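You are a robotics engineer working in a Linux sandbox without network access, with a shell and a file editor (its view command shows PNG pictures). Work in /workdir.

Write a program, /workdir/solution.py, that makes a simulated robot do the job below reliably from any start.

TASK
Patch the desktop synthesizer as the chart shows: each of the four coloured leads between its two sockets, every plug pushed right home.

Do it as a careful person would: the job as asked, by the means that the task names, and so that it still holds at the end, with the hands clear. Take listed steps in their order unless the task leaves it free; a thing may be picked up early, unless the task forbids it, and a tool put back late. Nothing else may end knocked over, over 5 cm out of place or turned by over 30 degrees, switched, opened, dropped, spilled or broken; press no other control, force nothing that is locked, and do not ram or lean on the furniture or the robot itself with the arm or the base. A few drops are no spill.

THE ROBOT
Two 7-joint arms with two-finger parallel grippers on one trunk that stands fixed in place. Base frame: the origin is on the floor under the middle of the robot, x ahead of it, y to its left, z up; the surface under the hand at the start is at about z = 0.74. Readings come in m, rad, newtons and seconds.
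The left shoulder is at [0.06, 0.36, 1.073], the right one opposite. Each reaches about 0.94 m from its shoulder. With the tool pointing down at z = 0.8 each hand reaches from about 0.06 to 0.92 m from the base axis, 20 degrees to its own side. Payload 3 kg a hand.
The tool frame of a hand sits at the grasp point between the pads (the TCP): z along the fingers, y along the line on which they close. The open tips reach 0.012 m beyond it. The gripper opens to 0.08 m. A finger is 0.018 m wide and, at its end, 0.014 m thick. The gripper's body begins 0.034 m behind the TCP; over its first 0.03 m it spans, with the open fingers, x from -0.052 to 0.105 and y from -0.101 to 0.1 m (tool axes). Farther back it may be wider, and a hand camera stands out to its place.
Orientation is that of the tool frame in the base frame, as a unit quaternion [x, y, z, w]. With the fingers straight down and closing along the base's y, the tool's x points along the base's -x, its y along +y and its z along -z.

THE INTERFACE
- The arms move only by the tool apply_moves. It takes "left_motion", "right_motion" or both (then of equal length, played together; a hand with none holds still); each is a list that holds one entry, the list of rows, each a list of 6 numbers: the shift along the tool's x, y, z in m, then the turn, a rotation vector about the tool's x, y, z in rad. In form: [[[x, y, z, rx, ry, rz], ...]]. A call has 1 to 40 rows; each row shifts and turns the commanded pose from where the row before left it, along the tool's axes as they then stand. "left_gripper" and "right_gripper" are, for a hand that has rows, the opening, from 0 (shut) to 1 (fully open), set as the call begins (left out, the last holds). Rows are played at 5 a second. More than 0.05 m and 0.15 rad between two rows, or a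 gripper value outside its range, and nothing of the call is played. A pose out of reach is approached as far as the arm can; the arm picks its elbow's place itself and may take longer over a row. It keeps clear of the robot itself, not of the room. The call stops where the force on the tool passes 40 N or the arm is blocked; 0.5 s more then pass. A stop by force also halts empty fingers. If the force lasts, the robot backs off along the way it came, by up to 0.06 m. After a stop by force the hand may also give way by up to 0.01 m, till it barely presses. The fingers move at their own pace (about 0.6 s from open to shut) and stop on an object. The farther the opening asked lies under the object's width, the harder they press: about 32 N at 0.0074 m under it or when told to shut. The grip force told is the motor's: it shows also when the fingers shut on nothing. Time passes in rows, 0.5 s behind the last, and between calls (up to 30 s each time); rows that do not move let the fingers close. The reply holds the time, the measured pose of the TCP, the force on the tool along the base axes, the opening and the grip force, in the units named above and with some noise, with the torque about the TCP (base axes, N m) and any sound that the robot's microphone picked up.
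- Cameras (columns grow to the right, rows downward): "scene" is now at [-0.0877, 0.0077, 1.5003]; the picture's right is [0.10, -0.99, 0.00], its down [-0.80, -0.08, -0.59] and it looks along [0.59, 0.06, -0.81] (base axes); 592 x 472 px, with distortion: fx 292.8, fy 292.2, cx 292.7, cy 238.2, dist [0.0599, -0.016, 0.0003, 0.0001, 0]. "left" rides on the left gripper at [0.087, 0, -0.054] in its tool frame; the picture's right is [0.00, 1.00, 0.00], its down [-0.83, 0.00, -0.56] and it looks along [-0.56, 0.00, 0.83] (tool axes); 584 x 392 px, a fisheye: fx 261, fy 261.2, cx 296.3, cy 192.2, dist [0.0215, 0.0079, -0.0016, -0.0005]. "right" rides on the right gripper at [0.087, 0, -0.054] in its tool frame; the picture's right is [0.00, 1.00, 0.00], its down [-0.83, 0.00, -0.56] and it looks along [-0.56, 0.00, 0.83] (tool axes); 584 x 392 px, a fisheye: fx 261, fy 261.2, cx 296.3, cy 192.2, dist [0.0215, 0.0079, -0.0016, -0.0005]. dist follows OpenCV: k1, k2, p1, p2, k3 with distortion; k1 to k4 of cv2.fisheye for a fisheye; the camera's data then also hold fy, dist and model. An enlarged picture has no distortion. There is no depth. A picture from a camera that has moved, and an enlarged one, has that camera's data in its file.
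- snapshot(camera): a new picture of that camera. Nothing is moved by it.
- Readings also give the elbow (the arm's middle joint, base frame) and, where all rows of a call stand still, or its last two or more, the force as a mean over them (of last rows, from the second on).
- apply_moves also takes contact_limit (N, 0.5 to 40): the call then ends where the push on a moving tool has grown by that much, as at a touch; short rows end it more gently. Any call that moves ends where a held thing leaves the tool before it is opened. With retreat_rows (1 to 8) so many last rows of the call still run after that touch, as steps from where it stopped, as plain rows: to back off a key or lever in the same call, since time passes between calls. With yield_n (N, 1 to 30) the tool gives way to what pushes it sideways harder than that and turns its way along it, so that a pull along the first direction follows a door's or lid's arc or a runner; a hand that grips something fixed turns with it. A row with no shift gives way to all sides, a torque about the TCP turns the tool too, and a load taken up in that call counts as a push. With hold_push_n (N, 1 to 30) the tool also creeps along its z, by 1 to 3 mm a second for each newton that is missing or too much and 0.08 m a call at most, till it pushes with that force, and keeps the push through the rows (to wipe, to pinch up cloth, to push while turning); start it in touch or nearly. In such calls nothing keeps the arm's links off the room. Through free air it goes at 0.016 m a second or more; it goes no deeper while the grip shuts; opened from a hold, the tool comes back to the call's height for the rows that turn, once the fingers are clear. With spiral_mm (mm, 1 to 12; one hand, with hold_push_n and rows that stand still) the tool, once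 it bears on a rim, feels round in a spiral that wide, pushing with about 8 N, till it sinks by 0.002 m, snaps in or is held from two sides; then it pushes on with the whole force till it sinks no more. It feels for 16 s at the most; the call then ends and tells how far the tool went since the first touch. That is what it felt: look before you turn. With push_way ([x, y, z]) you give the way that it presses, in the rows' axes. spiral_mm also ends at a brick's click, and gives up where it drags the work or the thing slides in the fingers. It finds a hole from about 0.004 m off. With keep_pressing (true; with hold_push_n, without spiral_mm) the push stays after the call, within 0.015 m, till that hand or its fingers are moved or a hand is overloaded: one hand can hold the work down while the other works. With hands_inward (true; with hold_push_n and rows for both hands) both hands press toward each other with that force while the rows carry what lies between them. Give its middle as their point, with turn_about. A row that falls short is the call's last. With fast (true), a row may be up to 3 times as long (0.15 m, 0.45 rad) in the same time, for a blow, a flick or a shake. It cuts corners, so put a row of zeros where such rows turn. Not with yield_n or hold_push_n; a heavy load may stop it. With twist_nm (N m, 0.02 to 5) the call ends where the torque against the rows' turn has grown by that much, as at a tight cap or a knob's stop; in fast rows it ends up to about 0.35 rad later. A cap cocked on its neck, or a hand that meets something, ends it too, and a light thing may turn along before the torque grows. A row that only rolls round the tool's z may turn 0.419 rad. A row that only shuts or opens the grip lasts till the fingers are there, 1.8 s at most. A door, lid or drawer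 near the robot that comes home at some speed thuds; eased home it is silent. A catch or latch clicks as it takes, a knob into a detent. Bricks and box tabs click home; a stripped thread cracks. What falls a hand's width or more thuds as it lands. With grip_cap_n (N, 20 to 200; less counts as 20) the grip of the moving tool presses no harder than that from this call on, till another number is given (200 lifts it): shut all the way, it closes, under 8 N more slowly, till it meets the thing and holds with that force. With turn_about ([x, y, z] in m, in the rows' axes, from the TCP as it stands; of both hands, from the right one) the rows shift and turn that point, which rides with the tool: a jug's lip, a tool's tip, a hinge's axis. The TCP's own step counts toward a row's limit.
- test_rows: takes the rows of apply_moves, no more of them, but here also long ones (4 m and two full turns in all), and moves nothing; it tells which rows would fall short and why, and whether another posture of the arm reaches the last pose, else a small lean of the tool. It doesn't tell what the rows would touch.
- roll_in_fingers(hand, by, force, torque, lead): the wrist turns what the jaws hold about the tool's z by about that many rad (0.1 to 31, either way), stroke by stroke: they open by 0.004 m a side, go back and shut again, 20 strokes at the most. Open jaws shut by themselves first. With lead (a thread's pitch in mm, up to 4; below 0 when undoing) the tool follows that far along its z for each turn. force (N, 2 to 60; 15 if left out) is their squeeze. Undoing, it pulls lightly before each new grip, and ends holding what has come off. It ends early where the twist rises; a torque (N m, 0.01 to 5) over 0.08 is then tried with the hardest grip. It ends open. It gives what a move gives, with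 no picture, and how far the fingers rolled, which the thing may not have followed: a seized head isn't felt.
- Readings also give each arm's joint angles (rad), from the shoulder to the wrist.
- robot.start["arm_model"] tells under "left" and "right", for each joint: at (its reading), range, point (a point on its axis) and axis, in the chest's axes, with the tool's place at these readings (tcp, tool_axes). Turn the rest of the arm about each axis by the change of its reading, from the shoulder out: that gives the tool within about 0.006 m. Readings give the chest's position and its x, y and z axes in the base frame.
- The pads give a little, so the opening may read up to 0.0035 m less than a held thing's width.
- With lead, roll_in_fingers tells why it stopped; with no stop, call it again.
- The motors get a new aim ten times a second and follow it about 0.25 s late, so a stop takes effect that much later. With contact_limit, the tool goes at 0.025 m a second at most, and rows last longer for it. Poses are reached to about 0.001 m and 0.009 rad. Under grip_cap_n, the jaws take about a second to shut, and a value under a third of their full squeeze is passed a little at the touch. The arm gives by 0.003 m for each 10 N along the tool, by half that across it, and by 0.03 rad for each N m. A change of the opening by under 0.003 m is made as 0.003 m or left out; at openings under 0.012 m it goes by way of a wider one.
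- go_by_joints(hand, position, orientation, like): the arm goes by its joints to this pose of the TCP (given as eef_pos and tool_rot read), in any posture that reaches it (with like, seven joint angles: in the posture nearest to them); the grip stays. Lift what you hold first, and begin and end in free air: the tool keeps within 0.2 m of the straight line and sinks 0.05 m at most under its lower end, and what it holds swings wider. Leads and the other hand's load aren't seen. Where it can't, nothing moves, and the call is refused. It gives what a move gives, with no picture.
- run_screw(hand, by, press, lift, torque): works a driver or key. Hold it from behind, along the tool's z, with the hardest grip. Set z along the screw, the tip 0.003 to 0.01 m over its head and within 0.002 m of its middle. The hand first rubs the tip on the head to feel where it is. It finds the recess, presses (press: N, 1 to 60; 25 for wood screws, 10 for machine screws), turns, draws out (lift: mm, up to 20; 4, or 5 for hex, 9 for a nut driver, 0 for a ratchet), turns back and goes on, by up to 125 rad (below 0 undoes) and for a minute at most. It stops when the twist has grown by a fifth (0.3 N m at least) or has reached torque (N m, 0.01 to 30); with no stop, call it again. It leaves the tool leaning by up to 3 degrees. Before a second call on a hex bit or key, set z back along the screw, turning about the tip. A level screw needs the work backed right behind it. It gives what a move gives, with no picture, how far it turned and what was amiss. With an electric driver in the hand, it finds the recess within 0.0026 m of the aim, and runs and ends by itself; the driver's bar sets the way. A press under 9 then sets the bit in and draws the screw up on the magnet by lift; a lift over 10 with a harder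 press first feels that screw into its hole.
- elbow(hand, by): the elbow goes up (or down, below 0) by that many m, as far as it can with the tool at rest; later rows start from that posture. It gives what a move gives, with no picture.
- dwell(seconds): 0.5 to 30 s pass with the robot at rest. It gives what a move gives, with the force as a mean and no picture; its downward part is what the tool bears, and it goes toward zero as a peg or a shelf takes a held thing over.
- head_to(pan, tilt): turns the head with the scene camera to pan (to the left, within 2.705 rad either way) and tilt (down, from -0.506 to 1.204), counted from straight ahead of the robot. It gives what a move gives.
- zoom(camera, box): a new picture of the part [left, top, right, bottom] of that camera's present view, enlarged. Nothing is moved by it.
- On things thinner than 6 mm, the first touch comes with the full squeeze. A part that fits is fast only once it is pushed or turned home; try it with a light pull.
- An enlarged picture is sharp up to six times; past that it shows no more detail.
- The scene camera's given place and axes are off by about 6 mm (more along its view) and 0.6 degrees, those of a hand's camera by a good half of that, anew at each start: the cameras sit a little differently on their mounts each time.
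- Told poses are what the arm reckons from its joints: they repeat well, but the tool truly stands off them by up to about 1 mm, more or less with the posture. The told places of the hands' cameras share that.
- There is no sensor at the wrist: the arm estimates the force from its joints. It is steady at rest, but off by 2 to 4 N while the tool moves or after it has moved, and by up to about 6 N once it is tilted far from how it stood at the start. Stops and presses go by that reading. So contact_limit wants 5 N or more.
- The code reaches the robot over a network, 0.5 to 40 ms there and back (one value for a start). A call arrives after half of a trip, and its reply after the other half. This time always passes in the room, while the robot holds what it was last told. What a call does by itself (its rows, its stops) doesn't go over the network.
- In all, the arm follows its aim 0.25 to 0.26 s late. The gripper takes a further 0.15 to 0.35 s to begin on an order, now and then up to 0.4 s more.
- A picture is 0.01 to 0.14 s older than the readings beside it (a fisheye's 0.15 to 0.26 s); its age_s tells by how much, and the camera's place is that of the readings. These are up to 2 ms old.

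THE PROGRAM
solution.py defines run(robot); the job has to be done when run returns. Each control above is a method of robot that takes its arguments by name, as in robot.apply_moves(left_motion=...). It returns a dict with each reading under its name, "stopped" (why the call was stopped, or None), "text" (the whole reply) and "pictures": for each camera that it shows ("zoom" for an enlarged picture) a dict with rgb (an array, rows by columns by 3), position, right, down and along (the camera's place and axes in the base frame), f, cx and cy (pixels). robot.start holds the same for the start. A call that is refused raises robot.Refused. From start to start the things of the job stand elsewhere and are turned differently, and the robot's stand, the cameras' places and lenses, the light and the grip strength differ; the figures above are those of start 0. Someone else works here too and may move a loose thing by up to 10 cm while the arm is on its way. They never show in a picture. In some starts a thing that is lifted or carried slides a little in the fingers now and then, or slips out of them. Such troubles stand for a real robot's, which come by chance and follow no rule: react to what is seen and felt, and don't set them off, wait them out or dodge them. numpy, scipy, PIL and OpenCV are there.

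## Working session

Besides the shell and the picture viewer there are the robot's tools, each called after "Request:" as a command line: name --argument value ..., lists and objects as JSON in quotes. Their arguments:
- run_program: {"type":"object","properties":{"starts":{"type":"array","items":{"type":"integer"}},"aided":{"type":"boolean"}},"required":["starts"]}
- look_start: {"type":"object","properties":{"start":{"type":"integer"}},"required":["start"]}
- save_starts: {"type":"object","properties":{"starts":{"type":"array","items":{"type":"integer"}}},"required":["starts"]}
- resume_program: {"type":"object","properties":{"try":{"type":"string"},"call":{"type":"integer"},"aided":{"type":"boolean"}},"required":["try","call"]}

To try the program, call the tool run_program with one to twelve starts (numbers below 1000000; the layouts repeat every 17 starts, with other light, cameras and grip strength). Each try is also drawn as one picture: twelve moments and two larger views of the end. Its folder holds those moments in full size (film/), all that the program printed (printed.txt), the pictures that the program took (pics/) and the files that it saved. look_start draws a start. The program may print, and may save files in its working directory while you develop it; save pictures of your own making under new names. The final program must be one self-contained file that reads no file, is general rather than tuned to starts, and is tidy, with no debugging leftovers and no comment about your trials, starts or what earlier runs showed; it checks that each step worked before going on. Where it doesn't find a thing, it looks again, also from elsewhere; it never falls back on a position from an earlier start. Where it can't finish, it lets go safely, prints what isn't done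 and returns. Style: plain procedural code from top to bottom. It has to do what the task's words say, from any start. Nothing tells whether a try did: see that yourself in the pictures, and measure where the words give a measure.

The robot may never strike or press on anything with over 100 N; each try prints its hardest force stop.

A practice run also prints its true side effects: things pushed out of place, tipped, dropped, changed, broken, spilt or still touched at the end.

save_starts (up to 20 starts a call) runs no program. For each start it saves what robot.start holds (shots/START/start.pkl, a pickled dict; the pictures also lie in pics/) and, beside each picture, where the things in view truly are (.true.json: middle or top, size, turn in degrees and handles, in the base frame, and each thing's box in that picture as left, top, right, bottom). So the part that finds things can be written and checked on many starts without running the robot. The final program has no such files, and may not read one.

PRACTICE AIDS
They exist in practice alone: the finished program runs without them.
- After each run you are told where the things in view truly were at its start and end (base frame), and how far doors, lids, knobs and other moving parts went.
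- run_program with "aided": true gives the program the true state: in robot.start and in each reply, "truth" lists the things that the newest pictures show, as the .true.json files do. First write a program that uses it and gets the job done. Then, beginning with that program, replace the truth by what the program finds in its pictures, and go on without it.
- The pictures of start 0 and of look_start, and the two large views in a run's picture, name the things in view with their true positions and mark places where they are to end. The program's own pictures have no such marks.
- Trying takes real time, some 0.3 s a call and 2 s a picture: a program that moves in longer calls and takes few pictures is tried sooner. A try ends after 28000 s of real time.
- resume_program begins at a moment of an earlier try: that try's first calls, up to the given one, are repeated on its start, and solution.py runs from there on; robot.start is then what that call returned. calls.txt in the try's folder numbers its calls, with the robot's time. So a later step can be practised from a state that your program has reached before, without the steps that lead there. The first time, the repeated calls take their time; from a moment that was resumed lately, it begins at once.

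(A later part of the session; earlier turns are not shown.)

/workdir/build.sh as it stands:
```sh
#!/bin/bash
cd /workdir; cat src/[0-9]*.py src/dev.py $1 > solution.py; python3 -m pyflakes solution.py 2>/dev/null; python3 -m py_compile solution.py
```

```bash
cd /workdir && cat src/50_patch.py
```

```text
# ---------------------------------------------------------------- holding a plug
# A hold is the middle of the plug's head in the tool's frame, and the lean of the tool at which the pin is upright.

CARRY_Z, GRIP_DEPTH, PAD_MIDDLE = 0.834, 0.006, 0.0065
LEANS = np.radians([0, 5, 10, 15, 20])


def easiest_yaw(hand, point, lean, wanted, swing):
    """The yaw nearest to the wanted one at which a hand reaches a point with this lean; None if there is none."""
    for yaw in sorted(wanted + steps(swing, 0.087), key=lambda yaw: abs(yaw - wanted)):
        if (stretch(hand, point, pointing(yaw, lean)) < FULL_STRETCH
                and WRIST_RANGE[0] < wrist_angle(hand, point, yaw) < WRIST_RANGE[1]):
            return yaw
    return None


def plan_move(hand, point, plug_yaw, socket):
    """The cost, lean and yaw with which a hand best takes a plug to a socket; None if it can't."""
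    plans = []
    for lean in LEANS:
        here = easiest_yaw(hand, point, lean, plug_yaw, 0.53)
        there = easiest_yaw(hand, on_board(SOCKETS[socket]) + BODY_L * UP, lean, bot.board[2], 1.05)
        if here is not None and there is not None:
            plans.append((lean + abs(here - plug_yaw) + 0.3 * abs(there - bot.board[2]), lean, here))
    return min(plans, default=None)


def must_hold(hand):
    if not holds(hand):
        raise Trouble(f"the plug slipped out of the {hand} hand")


def grip(hand, point, plug_rot, lean):
    """Come down along a plug's axis and shut the fingers on its head. Gives the hold."""
    rot = plug_rot @ turn([0, -lean, 0])
    place = point + (GRIP_DEPTH - HEAD_Z) * plug_rot[:, 2] - PAD_MIDDLE * rot[:, 2]
    approach(hand, place - 0.03 * plug_rot[:, 2], rot, GRIP_GAP)
    if not go(hand, place, rot, step=0.008, within=0.0008, contact_limit=10):
        raise Trouble("something is in the way of the fingers")
    fingers(hand, 0.0)
    if not 0.012 < gap(hand) < 0.0175:
        fingers(hand, GRIP_GAP)
        raise Trouble("the fingers did not close on the plug's head")
    place, rot = tool(hand)
    return (point - place) @ rot * [1, 0, 1], lean


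def clear_sides(hand, point, yaw):
    """Pass the open fingers along both sides of a standing plug, to push away what lies against it."""
    rot = pointing(yaw)
    approach(hand, point + rot @ [0.03, 0, -0.04], rot, 0.028)
    go(hand, point + rot @ [0.03, 0, -0.006], rot, step=0.008, contact_limit=8)
    shift(hand, rot @ [-0.05, 0, 0], step=0.008, contact_limit=12)
    shift(hand, 0.04 * UP)


def pick(colour, place, socket):
    """Draw a plug out of where it stands, with a hand that can take it to the socket. Gives the hand and the hold."""
    foot = on_board(PLACES[place])
    hand = max(SIDE, key=lambda hand: SIDE[hand] * PLACES[place, 1]) if place >= len(SOCKETS) else nearer_hand(foot)
    for attempt in range(3):
        plug = look_at(hand, colour, place)
        if plug is None:
            raise Trouble(f"no {colour} plug stands where one was seen")
        point, yaw, proud = plug
        plan = plan_move(hand, point, yaw, socket)
        note("plan", colour, NAMES[socket], hand, plan)
        if plan is None:
            hand = OTHER[hand]
            continue
        axis = unit(point - foot + 0.008 * UP) if proud > 0.005 else UP
        try:
            held = grip(hand, point, turn(np.cross(UP, axis)) @ pointing(plan[2]), plan[1])
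        except Trouble as trouble:
            note("TROUBLE", trouble)
            shift(hand, 0.04 * UP)
            clear_sides(hand, point, yaw)
            continue
        bot.home.discard(place)
        bot.standing[colour].remove(place)
        shift(hand, (0.045 - proud) * axis, step=0.015)
        must_hold(hand)
        return hand, held
    raise Trouble(f"the {colour} plug cannot be taken")


def holding(hand, held):
    """The middle of the held plug's head and its axes in the base frame."""
    place, rot = tool(hand)
    return place + rot @ held[0], rot @ turn([0, held[1], 0])


def tip(hand, held):
    point, rot = holding(hand, held)
    return point + TIP_Z * rot[:, 2]


def tip_at(held, point, yaw):
    """The tool's pose that puts the held plug's tip on the point, with the pin as upright as the hand may lean."""
    rot = pointing(yaw, np.clip(held[1], -0.6, 0.5))
    return point - rot @ (held[0] + TIP_Z * turn([0, held[1], 0])[:, 2]), rot


def socket_yaw(hand, held, socket):
    yaw = easiest_yaw(hand, on_board(SOCKETS[socket]) + BODY_L * UP, np.clip(held[1], -0.6, 0.5), bot.board[2], np.pi)
    if yaw is None:
        raise Trouble(f"the {hand} hand cannot reach {NAMES[socket]} as it holds the plug")
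    return yaw


def carry(hand, held, socket):
    """Bring the held plug over a socket, by way of the strip between the two rows."""
    goal, yaw = SOCKETS[socket], socket_yaw(hand, held, socket)
    lane, side = max(goal[0], 0.02), np.clip(to_board(tip(hand, held))[1], -0.2, 0.2)
    place, rot = tool(hand)
    way = [(place + max(0, CARRY_Z - tip(hand, held)[2]) * UP, rot)]
    way += [tip_at(held, on_board([u, v, CARRY_Z]), yaw)
            for u, v in ((lane, side), (lane, goal[1] + 0.2 * side), goal[:2])]
    arrived = travel(hand, way, step=0.025)
    must_hold(hand)
    if not arrived:
        raise Trouble(f"the plug did not get to {NAMES[socket]}")


# ---------------------------------------------------------------- plugging in

def watching_pose(hand, point, plug_yaw):
    """A pose from which a hand's camera sees a plug at this point and yaw from the side."""
    wanted = -1.13 * SIDE[hand]
    for yaw in sorted(steps(2.0, 0.087), key=lambda yaw: abs(yaw - wanted)):
        pose = point + turn(yaw * UP) @ [-0.17, 0, 0.09], pointing(yaw, 0.58)
        if abs(np.sin(yaw - plug_yaw)) > 0.75 and stretch(hand, *pose) < FULL_STRETCH:
            return pose
    raise Trouble(f"the {hand} hand cannot look at the plug from the side")


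def two_views(hand, held, socket):
    """The held plug over its socket, through its own hand's camera and from the side through the other's."""
    view = snapshot(hand)
    seen, pixels = sight_sockets(view, 0.008)
    if seen:
        fit_board([(view, seen, pixels)])
    mouth, watcher = on_board(SOCKETS[socket]), OTHER[hand]
    go(watcher, *watching_pose(watcher, mouth + 0.035 * UP, heading(tool(hand)[1])), within=0.01,
       opening=None if holds(watcher) else 0.06)
    own, side = (close_up(camera, tip(hand, held) + 0.012 * UP, 0.055) for camera in (hand, watcher))
    ring = find_ring(side, socket, mouth, 0.009)
    if ring is not None:
        side["eye"] = side["eye"] + mouth - ring
    keep("side", side, own, held, tool(hand), socket, bot.board, seen, ring)
    return own, side, bool(seen) or ring is not None


def measure_hold(hand, colour, held, views):
    """How the plug sits in the fingers now; it may have slid or turned."""
    point, rot = holding(hand, held)
    rots = [rot @ turn([0, pitch, 0]) for pitch in steps(0.6, 0.05)]
    shifts = spread(steps(0.011, 0.001), [0], steps(0.009, 0.001)) @ rot.T
    point, rot, _ = best_fit(views, colour, point, rots, shifts, 0.0012, 0.6)
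    point, rot, score = closer_fit(views, colour, point, rot, [1, 1, 1, 0, 1, 0], 0.8)
    place, tool_rot = tool(hand)
    seen = (point - place) @ tool_rot, turn_vector(tool_rot.T @ rot)[1]
    note("hold", (seen[0] - held[0]) * 1000, np.degrees([held[1], seen[1]]), (tip(hand, seen) - tip(hand, held)) @ rot * 1000, score)
    return seen if score > 0.7 else held


def cord_across(views, mouth):
    """If a cord runs over a socket: its nearest point and the way to push it off. Else None."""
    points = spread(steps(0.03, 0.0015), steps(0.03, 0.0015), np.arange(0.002, 0.026, 0.002))
    filled = np.max([np.min([sample(mask(view, colour), project(view, mouth + points[:, None]))[:, 0]
                             for view in views], axis=0) for colour in COLOURS], axis=0) > 0.5
    points = points[filled] * [1, 1, 0]
    away = np.linalg.norm(points, axis=1)
    if np.sum(away < BODY_R + 0.002) < 4:
        return None
    near = points[away < away.min() + 0.008]
    along = np.linalg.svd(near - near.mean(axis=0), full_matrices=False)[2][0]
    way = np.cross(UP, along)
    side = near.mean(axis=0) @ way
    way *= np.sign(side if abs(side) > 0.004 else points[away < 0.028].mean(axis=0) @ way) or 1
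    note("cord", near.mean(axis=0) * 1000, way, len(near))
    return mouth + near.mean(axis=0), way


def sweep(hand, held, yaw, mouth, cord, way):
    """Push a cord aside with the held plug's pin."""
    first, last = cord - 0.011 * way, mouth + 0.03 * way
    go(hand, *tip_at(held, first + 0.012 * UP, yaw))
    travel(hand, [tip_at(held, point + 0.0015 * UP, yaw) for point in (first, last)], step=0.005, contact_limit=7)
    shift(hand, 0.025 * UP - 0.003 * way, step=0.01)


def enter(hand, held, yaw, point):
    """Lower the pin onto a point; tells whether it found a hole there."""
    depth = lambda: point[2] - tip(hand, held)[2]
    go(hand, *tip_at(held, point + 0.004 * UP, yaw), step=0.012, within=0.0006, contact_limit=10)
    if not go(hand, *tip_at(held, point - 0.010 * UP, yaw), step=0.002, contact_limit=7) and depth() < 0.006:
        note("touched", depth() * 1000)
        push_down(hand, 9, rows=6, yield_n=3)
        note("eased", (tip(hand, held) - point) * 1000, bot.now[hand + "_ft_force"])
    must_hold(hand)
    if depth() < 0.006:
        shift(hand, (depth() + 0.004) * UP)
    return depth() > 0.006


def plug_in(hand, colour, held, socket):
    """Put the held plug, which is over its socket, in and push it home."""
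    misses = 0
    for attempt in range(8):
        yaw = socket_yaw(hand, held, socket)
        go(hand, *tip_at(held, on_board(SOCKETS[socket]) + 0.013 * UP, yaw), step=0.012, contact_limit=10)
        *views, sighted = two_views(hand, held, socket)
        must_hold(hand)
        was, held, mouth = held, measure_hold(hand, colour, held, views), on_board(SOCKETS[socket])
        if abs(held[1] - was[1]) > 0.12:
            continue
        cord = cord_across(views, mouth)
        if cord and attempt < 6:
            sweep(hand, held, yaw, mouth, *cord)
            continue
        if not sighted:
            raise Trouble(f"{NAMES[socket]} is not where it was")
        angles = np.arange(6 if misses else 0) * np.pi / 3
        spots = [mouth] + [mouth + 0.0022 * turn(angle * UP)[:, 0] for angle in angles]
        if not any(enter(hand, held, yaw, spot) for spot in spots):
            misses += 1
            continue
        snapped = held[1] < 0.39 and any(push_down(hand, 30, rows=14, yield_n=3) for _ in range(2))
        note("pushed", snapped, (tip(hand, held) - mouth) * 1000, bot.now[hand + "_ft_force"])
        if snapped or held[1] >= 0.39 or attempt > 3:
            withdraw(hand)
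            bot.standing[colour].append(socket)
            view = close_up(hand, mouth + 0.012 * UP, 0.04)
            keep("seated", view, colour, mouth)
            plug = standing_plug([view], colour, mouth, 0)
            if snapped and plug and plug[2] < HOME_SLACK:
                bot.home.add(socket)
            return
        shift(hand, (mouth[2] + 0.013 - tip(hand, held)[2]) * UP, step=0.012)
        must_hold(hand)
    raise Trouble(f"the {colour} plug does not go into {NAMES[socket]}")


def press_home(colour, socket):
    """Press on a plug that stands in its socket with the shut fingers; tells whether it is home then."""
    hand = nearer_hand(on_board(SOCKETS[socket]))
    for presses in (2, 1, 0):
        plug = look_at(hand, colour, socket)
        if plug is None:
            raise Trouble(f"the {colour} plug is not in {NAMES[socket]}")
        if not presses or (presses == 1 and plug[2] < HOME_SLACK):
            return plug[2] < HOME_SLACK
        top = on_board(SOCKETS[socket]) + (BODY_L + plug[2]) * UP
        yaw = bearing(hand, top)
        rot = pointing(yaw, next((lean for lean in LEANS if stretch(hand, top, pointing(yaw, lean)) < FULL_STRETCH), 0))
        approach(hand, top + 0.008 * UP - 0.012 * rot[:, 2], rot, 0.0)
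        shift(hand, -0.012 * UP, step=0.003, contact_limit=7)
        push_down(hand, 30, rows=16)
        withdraw(hand)


# ---------------------------------------------------------------- fetching a plug that lies loose

def hoisted(hand, point, yaw):
    """A high pose, leaning away from the shoulder so that the arm reaches it."""
    away = bearing(hand, point)
    return point, pointing(away, 0.45) @ turn((away - yaw) * UP)


def hoist(hand, lying, spot):
    """Raise the held end of a lead over its lying plug until that hangs free, and bring it to the spot."""
    yaw, height = bot.board[2], spot[2] + HANG_L
    above = within_reach(hand, np.r_[lying[:2] - 0.05 * turn(yaw * UP)[:2, 0], height], 0.72)
    shift(hand, max(0, 0.93 - tool(hand)[0][2]) * UP, step=0.02)
    raised = (go(hand, *hoisted(hand, np.r_[above[:2], 1.0], yaw), step=0.02, within=0.02)
              and go(hand, *hoisted(hand, above, yaw), within=0.02, contact_limit=12))
    must_hold(hand)
    if not raised:
        raise Trouble("the lead is caught")


def take_hanging(holder, colour, spot, socket):
    """Turn the hanging plug to the free hand, which takes it by the head. Gives that hand's hold."""
    hand, yaw = OTHER[holder], heading(tool(holder)[1])
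    offset = 0.08 * turn(yaw * UP)[:, 0] - HANG_L * UP
    bot.board[3] = bot.rise[hand]
    for _ in range(5):
        go(holder, *hoisted(holder, within_reach(holder, spot - offset, 0.72), yaw), step=0.015, within=0.02)
        bot.now = bot.robot.dwell(seconds=10)
        must_hold(holder)
        plug = hanging_plug(hand, colour, tool(holder)[0] + offset)
        if plug is None:
            yaw, offset = yaw + 0.6, turn(0.6 * UP) @ offset
            continue
        point, rot = plug
        offset = point - tool(holder)[0]
        swing = wrap(bearing(hand, spot) - np.arctan2(rot[1, 2], rot[0, 2]))
        if abs(swing) < 0.7 and np.linalg.norm(point - spot) < 0.1 and point[2] > spot[2] - 0.025:
            plan = plan_move(hand, spot, bot.board[2], socket)
            try:
                return grip(hand, point, rot, plan[1] if plan else LEANS[-1])
            except Trouble as trouble:
                note("TROUBLE", trouble)
                shift(hand, -0.06 * rot[:, 2])
                continue
        angle = wrist_angle(holder, spot - offset, yaw + swing)
        swing += angle - np.clip(angle, *WRIST_RANGE)
        yaw, offset = yaw + swing, turn(swing * UP) @ offset
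    raise Trouble(f"the hanging {colour} plug cannot be taken")


def rescue(colour):
    """Patch a lead of which one plug lies loose: lifted by the other plug it hangs, and the free hand can take it."""
    first, second = bot.patch[colour]
    lying = lying_plug(colour)
    place = bot.standing[colour][0]
    holder, held = pick(colour, place, first)
    hand = OTHER[holder]
    spot = on_board([-0.09, 0.5 * SOCKETS[second, 1], 0.93])
    try:
        hoist(holder, on_board(PLACES[place]) if lying is None else lying, spot)
        other_held = take_hanging(holder, colour, spot, second)
        beside, rot = watching_pose(holder, on_board(SOCKETS[second]) + 0.035 * UP, socket_yaw(hand, other_held, second))
        shift(holder, -0.1 * UP)
        go(holder, beside + 0.18 * UP, rot, step=0.025, within=0.02)
        carry(hand, other_held, second)
        plug_in(hand, colour, other_held, second)
    except Trouble as trouble:
        note("TROUBLE", trouble)
        let_go(hand)
    must_hold(holder)
    use(holder)
    carry(holder, held, first)
    plug_in(holder, colour, held, first)


# ---------------------------------------------------------------- the job

def let_go(hand):
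    """Set down what a hand holds and take the hand away."""
    if holds(hand):
        place, rot = tool(hand)
        go(hand, np.r_[place[:2], 0.93], pointing(heading(rot)), within=0.02) if place[2] > 0.93 else None
        shift(hand, -0.17 * UP, contact_limit=7)
    withdraw(hand)
    rest(hand)


def patch_end(colour, socket, may_rescue):
    """Get a plug of this colour home in the socket, from wherever the lead's plugs are."""
    for _ in range(10):
        standing = bot.standing[colour]
        if socket in bot.home or (len(standing) < 2 and not may_rescue):
            return
        try:
            if len(standing) == 1:
                rescue(colour)
            elif not standing:
                return
            elif socket in standing and press_home(colour, socket):
                bot.home.add(socket)
            else:
                source = socket if socket in standing else max(set(standing) - bot.home)
                hand, held = pick(colour, source, socket)
                carry(hand, held, socket)
                plug_in(hand, colour, held, socket)
        except Trouble as trouble:
            note("TROUBLE", trouble)
            for hand in SIDE:
                let_go(hand)
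            keep("top", close_up("scene", on_board([0, 0, PANEL_Z]), 0.45))
            note("lies", [(to_board(t["centre"]), t["tilt"]) for t in _truth[0] or [] if t["name"] == colour + " angled plug"])
            take_stock(colour)
```

```bash
cd /workdir && ./build.sh && tail -5 solution.py
```

```text
        p = sorted(glob.glob(f"/workdir/runs/{folder}/pics/*_{cam}.json"))[-1]
        v = {k: np.array(x) if isinstance(x, list) else x for k, x in json.load(open(p)).items()}
        v["rgb"] = cv2.imread(p[:-4] + "png")
        bot.lens[cam] = v
    settle()
```

Request:
run_program --starts '[8,14,2,3,6,13]' --aided true

```text
start 8: the program crashed; ended at 713 s after 439 calls; force stops 0; side effects: none; picture: runs/023_start8/film.png
truly, at the start (base frame, m): red angled lead middle [0.734, 0.288, 0.766]; red angled plug middle [0.622, 0.31, 0.779], turned -89.0 degrees; red angled plug middle [0.623, 0.262, 0.779], turned -89.0 degrees; blue angled lead middle [0.732, 0.384, 0.766]; blue angled plug middle [0.621, 0.406, 0.779], turned -89.0 degrees; blue angled plug middle [0.622, 0.358, 0.779], turned -89.0 degrees; yellow angled lead middle [0.741, -0.216, 0.76]; yellow angled plug middle [0.638, -0.171, 0.759], turned 94.0 degrees; yellow angled plug middle [0.633, -0.236, 0.779], turned -89.0 degrees; green angled lead middle [0.745, -0.306, 0.766]; green angled plug middle [0.634, -0.284, 0.779], turned -89.0 degrees; green angled plug middle [0.635, -0.332, 0.779], turned -89.0 degrees; desktop synthesizer middle [0.726, 0.039, 0.782], turned -89.0 degrees; patching board middle [0.716, 0.038, 0.762], turned -89.0 degrees
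truly, at the end (base frame, m): red angled lead middle [0.793, 0.16, 0.829]; red angled plug middle [0.794, 0.167, 0.797], turned -84.0 degrees; red angled plug middle [0.726, 0.081, 0.797], turned -88.0 degrees; blue angled lead middle [0.795, 0.086, 0.821]; blue angled plug middle [0.797, 0.057, 0.797], turned -84.0 degrees; blue angled plug middle [0.73, -0.029, 0.797], turned -89.0 degrees; yellow angled lead middle [0.861, 0.077, 0.788]; yellow angled plug middle [0.737, 0.109, 0.809], turned -128.0 degrees; yellow angled plug middle [0.799, 0.003, 0.806], turned -78.0 degrees; green angled lead middle [0.824, -0.006, 0.814]; green angled plug middle [0.725, 0.137, 0.797], turned -84.0 degrees; green angled plug middle [0.801, -0.053, 0.797], turned -85.0 degrees
Traceback (most recent call last):
  File "solution.py", line 1019, in patch_end
    rescue(colour)
    ~~~~~~^^^^^^^^
  File "solution.py", line 979, in rescue
    holder, held = pick(colour, place, first)
                   ~~~~^^^^^^^^^^^^^^^^^^^^^^
  File "solution.py", line 743, in pick
    must_hold(hand)
    ~~~~~~~~~^^^^^^
  File "solution.py", line 691, in must_hold
    raise Trouble(f"the plug slipped out of the {hand} hand")
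<run_path>.Trouble: the plug slipped out of the right hand

During handling of the above exception, another exception occurred:

Traceback (most recent call last):
  File "solution.py", line 1105, in run
    _run(_Rec(robot))
    ~~~~^^^^^^^^^^^^^
  File "solution.py", line 1062, in run
    patch_all()
    ~~~~~~~~~^^
  File "solution.py", line 1042, in patch_all
    patch_end(colour, bot.patch[colour][end], may_rescue)
    ~~~~~~~~~^^^^^^^^^^^^^^^^^^^^^^^^^^^^^^^^^^^^^^^^^^^^
  File "solution.py", line 1035, in patch_end
    take_stock(colour)
    ~~~~~~~~~~^^^^^^^^
  File "solution.py", line 618, in take_stock
    follow_board()
    ~~~~~~~~~~~~^^
  File "solution.py", line 436, in follow_board
    calibrate(nearer_hand(board))
    ~~~~~~~~~^^^^^^^^^^^^^^^^^^^^
  File "solution.py", line 425, in calibrate
    raise Trouble(f"the {hand} camera does not show the sockets")
<run_path>.Trouble: the left camera does not show the sockets

start 14: the program ran to its end; ended at 354 s after 236 calls; force stops 0; side effects: none; picture: runs/023_start14/film.png
truly, at the start (base frame, m): red angled lead middle [0.737, 0.178, 0.766]; red angled plug middle [0.626, 0.201, 0.779], turned -90.0 degrees; red angled plug middle [0.626, 0.154, 0.779], turned -90.0 degrees; blue angled lead middle [0.736, 0.274, 0.766]; blue angled plug middle [0.625, 0.297, 0.779], turned -90.0 degrees; blue angled plug middle [0.625, 0.25, 0.779], turned -90.0 degrees; yellow angled lead middle [0.732, -0.326, 0.76]; yellow angled plug middle [0.638, -0.267, 0.759], turned 87.0 degrees; yellow angled plug middle [0.629, -0.344, 0.779], turned -90.0 degrees; green angled lead middle [0.74, -0.416, 0.766]; green angled plug middle [0.629, -0.392, 0.779], turned -90.0 degrees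; green angled plug middle [0.629, -0.44, 0.779], turned -90.0 degrees; desktop synthesizer middle [0.726, -0.071, 0.782], turned -90.0 degrees; patching board middle [0.716, -0.071, 0.762], turned -90.0 degrees
truly, at the end (base frame, m): red angled lead middle [0.835, 0.062, 0.792]; red angled plug middle [0.794, 0.054, 0.797], turned -89.0 degrees; red angled plug middle [0.725, -0.03, 0.797], turned -92.0 degrees; blue angled lead middle [0.736, 0.274, 0.766]; blue angled plug middle [0.625, 0.297, 0.779], turned -90.0 degrees; blue angled plug middle [0.625, 0.25, 0.779], turned -89.0 degrees; yellow angled lead middle [0.734, -0.32, 0.761]; yellow angled plug middle [0.638, -0.268, 0.759], turned 77.0 degrees; yellow angled plug middle [0.636, -0.316, 0.79], turned -53.0 degrees; green angled lead middle [0.814, -0.124, 0.812]; green angled plug middle [0.725, 0.025, 0.797], turned -89.0 degrees; green angled plug middle [0.796, -0.168, 0.797], turned -95.0 degrees

start 2: the program ran to its end; ended at 411 s after 268 calls; force stops 1, the hardest at 41 N; side effects: none; picture: runs/023_start2/film.png
truly, at the start (base frame, m): red angled lead middle [0.736, 0.144, 0.766]; red angled plug middle [0.625, 0.169, 0.779], turned -91.0 degrees; red angled plug middle [0.625, 0.121, 0.779], turned -90.0 degrees; blue angled lead middle [0.737, 0.24, 0.766]; blue angled plug middle [0.626, 0.265, 0.779], turned -90.0 degrees; blue angled plug middle [0.625, 0.217, 0.779], turned -90.0 degrees; yellow angled lead middle [0.732, -0.354, 0.766]; yellow angled plug middle [0.621, -0.329, 0.779], turned -91.0 degrees; yellow angled plug middle [0.62, -0.377, 0.779], turned -90.0 degrees; green angled lead middle [0.731, -0.45, 0.766]; green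 angled plug middle [0.62, -0.425, 0.779], turned -91.0 degrees; green angled plug middle [0.62, -0.473, 0.779], turned -90.0 degrees; desktop synthesizer middle [0.721, -0.105, 0.782], turned -90.0 degrees; patching board middle [0.711, -0.105, 0.762], turned -90.0 degrees
truly, at the end (base frame, m): red angled lead middle [0.791, 0.012, 0.83]; red angled plug middle [0.792, 0.019, 0.797], turned -88.0 degrees; red angled plug middle [0.721, -0.065, 0.797], turned -95.0 degrees; blue angled lead middle [0.792, -0.061, 0.824]; blue angled plug middle [0.791, -0.092, 0.797], turned -92.0 degrees; blue angled plug middle [0.72, -0.173, 0.797], turned -88.0 degrees; yellow angled lead middle [0.852, -0.157, 0.786]; yellow angled plug middle [0.721, -0.119, 0.797], turned -93.0 degrees; yellow angled plug middle [0.79, -0.146, 0.797], turned -92.0 degrees; green angled lead middle [0.731, -0.45, 0.766]; green angled plug middle [0.62, -0.425, 0.779], turned -90.0 degrees; green angled plug middle [0.62, -0.473, 0.779], turned -91.0 degrees; order slip middle [0.82, 0.63, 0.88], its own corners [[0.715, 0.704, 0.88], [0.715, 0.556, 0.88], [0.925, 0.556, 0.88], [0.925, 0.704, 0.88]], 99% lying open

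start 3: the program ran to its end; ended at 2534 s after 1350 calls; force stops 0; side effects: none; picture: runs/023_start3/film.png
truly, at the start (base frame, m): red angled lead middle [0.743, 0.313, 0.766]; red angled plug middle [0.632, 0.338, 0.779], turned -90.0 degrees; red angled plug middle [0.632, 0.29, 0.779], turned -90.0 degrees; blue angled lead middle [0.744, 0.41, 0.766]; blue angled plug middle [0.633, 0.434, 0.779], turned -90.0 degrees; blue angled plug middle [0.632, 0.386, 0.779], turned -90.0 degrees; yellow angled lead middle [0.741, -0.185, 0.766]; yellow angled plug middle [0.63, -0.16, 0.779], turned -90.0 degrees; yellow angled plug middle [0.63, -0.208, 0.779], turned -90.0 degrees; green angled lead middle [0.741, -0.281, 0.766]; green angled plug middle [0.63, -0.256, 0.779], turned -90.0 degrees; green angled plug middle [0.63, -0.304, 0.779], turned -90.0 degrees; desktop synthesizer middle [0.73, 0.065, 0.782], turned -90.0 degrees; patching board middle [0.72, 0.065, 0.762], turned -90.0 degrees
truly, at the end (base frame, m): red angled lead middle [0.794, 0.195, 0.836]; red angled plug middle [0.8, 0.189, 0.797], turned -86.0 degrees; red angled plug middle [0.729, 0.106, 0.797], turned -87.0 degrees; blue angled lead middle [0.832, 0.133, 0.797]; blue angled plug middle [0.799, 0.079, 0.797], turned -86.0 degrees; blue angled plug middle [0.717, 0.096, 0.811], turned 139.0 degrees; yellow angled lead middle [0.821, -0.031, 0.811]; yellow angled plug middle [0.729, 0.049, 0.797], turned -97.0 degrees; yellow angled plug middle [0.799, 0.024, 0.797], turned -86.0 degrees; green angled lead middle [0.82, 0.037, 0.817]; green angled plug middle [0.727, 0.154, 0.797], turned -125.0 degrees; green angled plug middle [0.799,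 -0.031, 0.797], turned -87.0 degrees

start 6: the program ran to its end; ended at 367 s after 244 calls; force stops 0; side effects: none; picture: runs/023_start6/film.png
truly, at the start (base frame, m): red angled lead middle [0.737, 0.183, 0.766]; red angled plug middle [0.625, 0.207, 0.779], turned -90.0 degrees; red angled plug middle [0.626, 0.159, 0.779], turned -90.0 degrees; blue angled lead middle [0.736, 0.279, 0.766]; blue angled plug middle [0.625, 0.303, 0.779], turned -90.0 degrees; blue angled plug middle [0.625, 0.255, 0.779], turned -90.0 degrees; yellow angled lead middle [0.738, -0.315, 0.766]; yellow angled plug middle [0.627, -0.291, 0.779], turned -90.0 degrees; yellow angled plug middle [0.627, -0.339, 0.779], turned -90.0 degrees; green angled lead middle [0.738, -0.411, 0.766]; green angled plug middle [0.627, -0.387, 0.779], turned -90.0 degrees; green angled plug middle [0.627, -0.435, 0.779], turned -90.0 degrees; desktop synthesizer middle [0.725, -0.066, 0.782], turned -90.0 degrees; patching board middle [0.715, -0.066, 0.762], turned -90.0 degrees
truly, at the end (base frame, m): red angled lead middle [0.785, 0.049, 0.827]; red angled plug middle [0.794, 0.058, 0.797], turned -88.0 degrees; red angled plug middle [0.724, -0.026, 0.797], turned -92.0 degrees; blue angled lead middle [0.788, -0.027, 0.816]; blue angled plug middle [0.794, -0.052, 0.797], turned -88.0 degrees; blue angled plug middle [0.724, -0.138, 0.797], turned -104.0 degrees; yellow angled lead middle [0.738, -0.315, 0.766]; yellow angled plug middle [0.627, -0.291, 0.779], turned -90.0 degrees; yellow angled plug middle [0.627, -0.339, 0.779], turned -90.0 degrees; green angled lead middle [0.738, -0.411, 0.766]; green angled plug middle [0.627, -0.387, 0.779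], turned -90.0 degrees; green angled plug middle [0.627, -0.435, 0.779], turned -90.0 degrees

start 13: the program ran to its end; ended at 581 s after 391 calls; force stops 0; side effects: none; picture: runs/023_start13/film.png
truly, at the start (base frame, m): red angled lead middle [0.742, 0.339, 0.766]; red angled plug middle [0.631, 0.363, 0.779], turned -90.0 degrees; red angled plug middle [0.631, 0.315, 0.779], turned -90.0 degrees; blue angled lead middle [0.742, 0.435, 0.766]; blue angled plug middle [0.631, 0.459, 0.779], turned -90.0 degrees; blue angled plug middle [0.631, 0.411, 0.779], turned -90.0 degrees; yellow angled lead middle [0.742, -0.159, 0.766]; yellow angled plug middle [0.631, -0.135, 0.779], turned -90.0 degrees; yellow angled plug middle [0.631, -0.183, 0.779], turned -90.0 degrees; green angled lead middle [0.742, -0.255, 0.766]; green angled plug middle [0.631, -0.231, 0.779], turned -90.0 degrees; green angled plug middle [0.631, -0.279, 0.779], turned -90.0 degrees; desktop synthesizer middle [0.73, 0.09, 0.782], turned -90.0 degrees; patching board middle [0.72, 0.09, 0.762], turned -90.0 degrees
truly, at the end (base frame, m): red angled lead middle [0.716, 0.323, 0.794]; red angled plug middle [0.788, 0.179, 0.815], turned -93.0 degrees; red angled plug middle [0.559, 0.431, 0.766], turned 42.0 degrees; blue angled lead middle [0.788, 0.134, 0.813]; blue angled plug middle [0.799, 0.105, 0.797], turned -86.0 degrees; blue angled plug middle [0.729, 0.021, 0.797], turned -92.0 degrees; yellow angled lead middle [0.814, -0.008, 0.819]; yellow angled plug middle [0.729, 0.076, 0.797], turned -93.0 degrees; yellow angled plug middle [0.799, 0.048, 0.797], turned -96.0 degrees; green angled lead middle [0.779, 0.065, 0.818]; green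 angled plug middle [0.728, 0.192, 0.797], turned -61.0 degrees; green angled plug middle [0.799, -0.004, 0.797], turned -79.0 degrees
```

```bash
cd /workdir; for s in 6 14 2; do echo "=== $s"; grep -v "fit_board\|match_panel" runs/023_start$s/log.txt | cut -c1-200 | head -70; done
```

```text
=== 6
[48] standing red [-1.25  0.    3.  ] 0.018 0.8
[48] standing blue [-15.798  -0.343  30.   ] -2.88 0.0
[48] standing yellow [ 5.086 -1.928 20.25 ] -2.391 0.002
[48] standing green [-15.798  -0.343  30.   ] -2.88 0.0
[48] standing red [-1.25  -1.246  2.5  ] -0.0 0.791
[48] standing blue [-15.798  -0.343  30.   ] -2.88 0.0
[48] standing yellow [-15.798  -0.343  30.   ] -2.88 0.0
[48] standing green [-15.798  -0.343  30.   ] -2.88 0.0
[48] standing red [-15.798  -0.343  30.   ] -2.88 0.0
[48] standing blue [-1.25  -2.246  1.75 ] 0.018 0.78
[48] standing yellow [-15.798  -0.343  30.   ] -2.88 0.0
[48] standing green [-15.798  -0.343  30.   ] -2.88 0.0
[48] standing red [-15.798  -0.343  30.   ] -2.88 0.0
[48] standing blue [-0.746 -2.004 -0.75 ] 0.035 0.834
[48] standing yellow [-15.798  -0.343  30.   ] -2.88 0.0
[48] standing green [-15.798  -0.343  30.   ] -2.88 0.0
[52] standing red [ 2.45  4.79 26.  ] 2.827 0.0
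[52] standing blue [-15.798  -0.343  30.   ] -2.88 0.0
[52] standing yellow [-0.532 -1.47   1.5  ] 0.053 0.754
[52] standing green [-15.798  -0.343  30.   ] -2.88 0.0
[52] standing red [-15.798  -0.343  30.   ] -2.88 0.0
[52] standing blue [-15.798  -0.343  30.   ] -2.88 0.0
[52] standing yellow [-0.473 -0.802  1.5  ] 0.035 0.655
[52] standing green [-15.798  -0.343  30.   ] -2.88 0.0
[52] standing red [-15.798  -0.343  30.   ] -2.88 0.0
[52] standing blue [-15.798  -0.343  30.   ] -2.88 0.0
[52] standing yellow [-15.798  -0.343  30.   ] -2.88 0.0
[52] standing green [-2.522  1.224  6.   ] 0.0 0.772
[52] standing red [-15.798  -0.343  30.   ] -2.88 0.0
[52] standing blue [-15.798  -0.343  30.   ] -2.88 0.0
[52] standing yellow [-15.798  -0.343  30.   ] -2.88 0.0
[52] standing green [-1.75  2.25  3.75] -0.0 0.867
[52] racks {'red': [10, 12], 'blue': [14, 16], 'yellow': [11, 13], 'green': [15, 17]}
[59] standing red [-0.5  -1.25  0.  ] -0.0 0.957
[59] plan red OSC OUT left (0.0, 0.0, 0.0)
[72] hold [-0.759 -0.75   2.004] [ 0.    -1.003] [-1.406 -0.75   2.023] 1.275
[75] pushed True [  0.783   0.531 -31.094] [-3.3, 0.7, 29.0]
[79] standing red [ 0.    0.   -0.25] 0.035 0.824
[86] standing yellow [-2.788  3.709 -0.75 ] 0.0 0.945
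[86] TROUBLE no yellow plug stands where one was seen
[92] lies [(array([-0.1  , -0.221,  0.779]), 0), (array([-0.1  , -0.269,  0.779]), 0)]
[98] standing red [1.232 1.733 1.75 ] -0.053 0.841
[98] standing blue [-15.798  -0.343  30.   ] -2.88 0.0
[98] standing yellow [-15.798  -0.343  30.   ] -2.88 0.0
[98] standing green [-15.798  -0.343  30.   ] -2.88 0.0
[98] standing red [-15.798  -0.343  30.   ] -2.88 0.0
[98] standing blue [-15.798  -0.343  30.   ] -2.88 0.0
[98] standing yellow [ 0.866  1.5   13.75 ] -2.094 0.002
[98] standing green [-15.798  -0.343  30.   ] -2.88 0.0
[98] standing red [-15.798  -0.343  30.   ] -2.88 0.0
[98] standing blue [ 1.5   1.75 -0.75] 0.018 0.765
[98] standing yellow [-15.798  -0.343  30.   ] -2.88 0.0
[98] standing green [-15.798  -0.343  30.   ] -2.88 0.0
[98] standing red [-15.798  -0.343  30.   ] -2.88 0.0
[98] standing blue [0.741 1.259 0.25 ] 0.018 0.862
[98] standing yellow [-15.798  -0.343  30.   ] -2.88 0.0
[98] standing green [-15.798  -0.343  30.   ] -2.88 0.0
[102] standing red [ 3.507  8.573 10.5  ] 2.444 0.002
[102] standing blue [-15.798  -0.343  30.   ] -2.88 0.0
[102] standing yellow [-3.304  1.801  2.   ] 0.053 0.776
[102] standing green [-15.798  -0.343  30.   ] -2.88 0.0
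[102] standing red [-15.798  -0.343  30.   ] -2.88 0.0
[102] standing blue [-15.798  -0.343  30.   ] -2.88 0.0
[102] standing yellow [-4.741  2.224  4.5  ] 0.035 0.663
[102] standing green [-15.798  -0.343  30.   ] -2.88 0.0
[102] standing red [-15.798  -0.343  30.   ] -2.88 0.0
[102] standing blue [-15.798  -0.343  30.   ] -2.88 0.0
[102] standing yellow [-15.798  -0.343  30.   ] -2.88 0.0
[102] standing green [-4.504  4.246  3.   ] 0.0 0.826
[102] standing red [-15.798  -0.343  30.   ] -2.88 0.0
=== 14
[48] standing red [-1.25  0.25 -0.5 ] -0.0 0.8
[48] standing blue [-15.798  -0.343  30.   ] -2.88 0.0
[48] standing yellow [ 5.222 -6.263 22.5  ] -2.426 0.0
[48] standing green [-15.798  -0.343  30.   ] -2.88 0.0
[48] standing red [-1.5   0.   -0.25] 0.018 0.776
[48] standing blue [-15.798  -0.343  30.   ] -2.88 0.0
[48] standing yellow [-15.798  -0.343  30.   ] -2.88 0.0
[48] standing green [-15.798  -0.343  30.   ] -2.88 0.0
[48] standing red [-15.798  -0.343  30.   ] -2.88 0.0
[48] standing blue [-0.    0.   -3.75] -0.0 0.781
[48] standing yellow [-15.798  -0.343  30.   ] -2.88 0.0
[48] standing green [-15.798  -0.343  30.   ] -2.88 0.0
[48] standing red [-15.798  -0.343  30.   ] -2.88 0.0
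[48] standing blue [ 0.5   1.25 -5.25] -0.0 0.856
[48] standing yellow [-15.798  -0.343  30.   ] -2.88 0.0
[48] standing green [-15.798  -0.343  30.   ] -2.88 0.0
[52] standing red [ 1.776  7.168 20.5  ] 0.296 0.002
[52] standing blue [-15.798  -0.343  30.   ] -2.88 0.0
[52] standing yellow [ 7.822  5.172 21.   ] -1.798 0.279
[52] standing green [-15.798  -0.343  30.   ] -2.88 0.0
[52] standing red [-15.798  -0.343  30.   ] -2.88 0.0
[52] standing blue [-15.798  -0.343  30.   ] -2.88 0.0
[52] standing yellow [-3.022 -1.611  8.25 ] 0.07 0.562
[52] standing green [-15.798  -0.343  30.   ] -2.88 0.0
[52] standing red [-15.798  -0.343  30.   ] -2.88 0.0
[52] standing blue [-15.798  -0.343  30.   ] -2.88 0.0
[52] standing yellow [-15.798  -0.343  30.   ] -2.88 0.0
[52] standing green [-1.759  1.241  6.   ] -0.035 0.698
[52] standing red [-15.798  -0.343  30.   ] -2.88 0.0
[52] standing blue [-15.798  -0.343  30.   ] -2.88 0.0
[52] standing yellow [-15.798  -0.343  30.   ] -2.88 0.0
[52] standing green [-0.482  2.017  2.5  ] -0.018 0.839
[52] racks {'red': [10, 12], 'blue': [], 'yellow': [13], 'green': [15, 17]}
[59] standing red [-2.25  0.    0.  ] -0.018 0.936
[59] plan red OSC OUT left (0.0, 0.0, -0.018)
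[72] hold [-0.267  0.5    1.491] [ 0.    -2.005] [-1.58   0.5    1.523] 1.214
[77] pushed True [  1.46   -0.807 -32.379] [-2.3, 2.3, 30.3]
[81] standing red [ 0.    0.   -0.75] 0.035 0.851
[101] thickest yellow [-0.072 -0.188  0.765] [0.    0.    0.    0.976 0.994 0.996]
[107] standing yellow [ 1.717  0.451 -1.5  ] 0.0 0.86
[107] plan yellow ENV OUT right (0.0, 0.0, 0.0)
[111] TROUBLE the plug slipped out of the right hand
[117] lies [(array([-0.087, -0.196,  0.759]), 90), (array([-0.095, -0.247,  0.789]), 80)]
[123] standing red [0.267 0.232 1.75 ] -0.053 0.807
[123] standing blue [-15.798  -0.343  30.   ] -2.88 0.0
[123] standing yellow [-15.798  -0.343  30.   ] -2.88 0.0
[123] standing green [-15.798  -0.343  30.   ] -2.88 0.0
[123] standing red [-15.798  -0.343  30.   ] -2.88 0.0
[123] standing blue [-15.798  -0.343  30.   ] -2.88 0.0
[123] standing yellow [ 7.227 -4.413 17.75 ] 2.845 0.026
[123] standing green [-15.798  -0.343  30.   ] -2.88 0.0
[123] standing red [-15.798  -0.343  30.   ] -2.88 0.0
[123] standing blue [ 1.5  0.5 -3. ] -0.0 0.767
[123] standing yellow [-15.798  -0.343  30.   ] -2.88 0.0
[123] standing green [-15.798  -0.343  30.   ] -2.88 0.0
[123] standing red [-15.798  -0.343  30.   ] -2.88 0.0
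[123] standing blue [ 1.982  1.517 -4.5  ] 0.0 0.852
[123] standing yellow [-15.798  -0.343  30.   ] -2.88 0.0
[123] standing green [-15.798  -0.343  30.   ] -2.88 0.0
[127] standing red [ 5.061  6.    27.   ] 2.391 0.003
[127] standing blue [-15.798  -0.343  30.   ] -2.88 0.0
[127] standing yellow [ 1.851 -1.099 32.5  ] -2.147 0.342
[127] standing green [-15.798  -0.343  30.   ] -2.88 0.0
[127] standing red [-15.798  -0.343  30.   ] -2.88 0.0
[127] standing blue [-15.798  -0.343  30.   ] -2.88 0.0
[127] standing yellow [ 8.509  3.233 24.5  ] 0.035 0.155
[127] standing green [-15.798  -0.343  30.   ] -2.88 0.0
[127] standing red [-15.798  -0.343  30.   ] -2.88 0.0
[127] standing blue [-15.798  -0.343  30.   ] -2.88 0.0
[127] standing yellow [-15.798  -0.343  30.   ] -2.88 0.0
=== 2
[48] standing red [-0.754  1.746  3.25 ] -0.035 0.738
[48] standing blue [-15.798  -0.343  30.   ] -2.88 0.0
[48] standing yellow [ 6.449  2.809 25.75 ] -2.356 0.0
[48] standing green [-15.798  -0.343  30.   ] -2.88 0.0
[48] standing red [ 0.75   0.009 -0.25 ] 0.035 0.752
[48] standing blue [-15.798  -0.343  30.   ] -2.88 0.0
[48] standing yellow [-15.798  -0.343  30.   ] -2.88 0.0
[48] standing green [-15.798  -0.343  30.   ] -2.88 0.0
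[48] standing red [-15.798  -0.343  30.   ] -2.88 0.0
[48] standing blue [ 1.  0. -2.] -0.0 0.773
[48] standing yellow [-15.798  -0.343  30.   ] -2.88 0.0
[48] standing green [-15.798  -0.343  30.   ] -2.88 0.0
[48] standing red [-15.798  -0.343  30.   ] -2.88 0.0
[48] standing blue [-0.254 -0.246 -0.5  ] 0.018 0.857
[48] standing yellow [-12.509  -3.109  24.   ] -2.915 0.0
[48] standing green [-15.798  -0.343  30.   ] -2.88 0.0
[52] standing red [-0.723  7.351 24.25 ] 0.977 0.015
[52] standing blue [-15.798  -0.343  30.   ] -2.88 0.0
[52] standing yellow [-1.25  -2.009  3.75 ] 0.035 0.693
[52] standing green [ 7.476  0.293 13.   ] 1.606 0.0
[52] standing red [-15.798  -0.343  30.   ] -2.88 0.0
[52] standing blue [-15.798  -0.343  30.   ] -2.88 0.0
[52] standing yellow [-4.259 -1.741 12.5  ] 0.035 0.544
[52] standing green [-15.798  -0.343  30.   ] -2.88 0.0
[52] standing red [-15.798  -0.343  30.   ] -2.88 0.0
[52] standing blue [-15.798  -0.343  30.   ] -2.88 0.0
[52] standing yellow [-15.798  -0.343  30.   ] -2.88 0.0
[52] standing green [-2.018  1.465  6.5  ] -0.0 0.732
[52] standing red [-15.798  -0.343  30.   ] -2.88 0.0
[52] standing blue [-15.798  -0.343  30.   ] -2.88 0.0
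[52] standing yellow [-15.798  -0.343  30.   ] -2.88 0.0
[52] standing green [-1.509  2.733  4.75 ] -0.018 0.837
[52] racks {'red': [10, 12], 'blue': [14, 16], 'yellow': [11, 13], 'green': [15, 17]}
[59] standing red [-0.035  0.501 -0.5  ] -0.018 0.965
[59] plan red OSC OUT left (0.087, 0.087, -0.018)
[73] hold [-0.162  0.     1.018] [5.    3.997] [-0.915  0.     1.01 ] 1.297
[76] pushed True [  1.197   0.099 -32.696] [-0.7, 2.3, 28.0]
[80] standing red [ 0.    0.   -0.25] 0.053 0.763
[87] standing yellow [-2.5   2.   -0.75] -0.0 0.935
[87] plan yellow ENV OUT right (0.0, 0.0, 0.0)
[102] hold [-0.25  0.25  0.5 ] [ 0.    -1.003] [-0.924  0.25   0.51 ] 1.263
[105] pushed True [  1.038   2.016 -32.31 ] [-0.6, 0.0, 27.2]
[109] standing yellow [0.   0.   0.25] -0.018 0.998
[116] standing blue [ 0.744 -0.171 -1.25 ] -0.018 0.982
[116] plan blue FILTER OUT left (0.375, 0.349, -0.018)
[130] hold [0.   0.25 0.  ] [20. 20.] [-0.    0.25  0.  ] 1.138
[133] pushed True [  1.318   0.073 -33.21 ] [-0.5, 0.6, 0.4]
[136] standing blue [0. 0. 0.] -0.053 0.98
[143] standing green [-3.035  2.001 -0.75 ] -0.018 0.958
[143] TROUBLE no green plug stands where one was seen
[149] lies [(array([-0.101, -0.319,  0.778]), 0), (array([-0.101, -0.367,  0.778]), 0)]
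[155] standing red [1.969 1.805 1.75 ] -0.157 0.762
[155] standing blue [-15.798  -0.343  30.   ] -2.88 0.0
[155] standing yellow [ 4.08   2.467 27.   ] -2.199 0.002
[155] standing green [-15.798  -0.343  30.   ] -2.88 0.0
[155] standing red [ 4.758  5.298 28.5  ] 1.256 0.0
[155] standing blue [ 3.418  6.482 22.25 ] 0.907 0.128
[155] standing yellow [ 8.396 -3.682 21.5  ] 2.862 0.018
[155] standing green [-15.798  -0.343  30.   ] -2.88 0.0
[155] standing red [ 4.427  1.649 15.5  ] -1.379 0.0
[155] standing blue [ 3.143  0.609 -1.   ] -0.715 0.689
[155] standing yellow [-15.798  -0.343  30.   ] -2.88 0.0
[155] standing green [-15.798  -0.343  30.   ] -2.88 0.0
[155] standing red [-15.798  -0.343  30.   ] -2.88 0.0
[155] standing blue [-15.798  -0.343  30.   ] -2.88 0.0
[155] standing yellow [ 0.177 -2.53  20.   ] 2.356 0.015
[155] standing green [-15.798  -0.343  30.   ] -2.88 0.0
[159] standing red [ 1.322  2.617 20.75 ] 1.728 0.006
[159] standing blue [-15.798  -0.343  30.   ] -2.88 0.0
[159] standing yellow [-3.539 -0.663  6.75 ] 0.436 0.693
```

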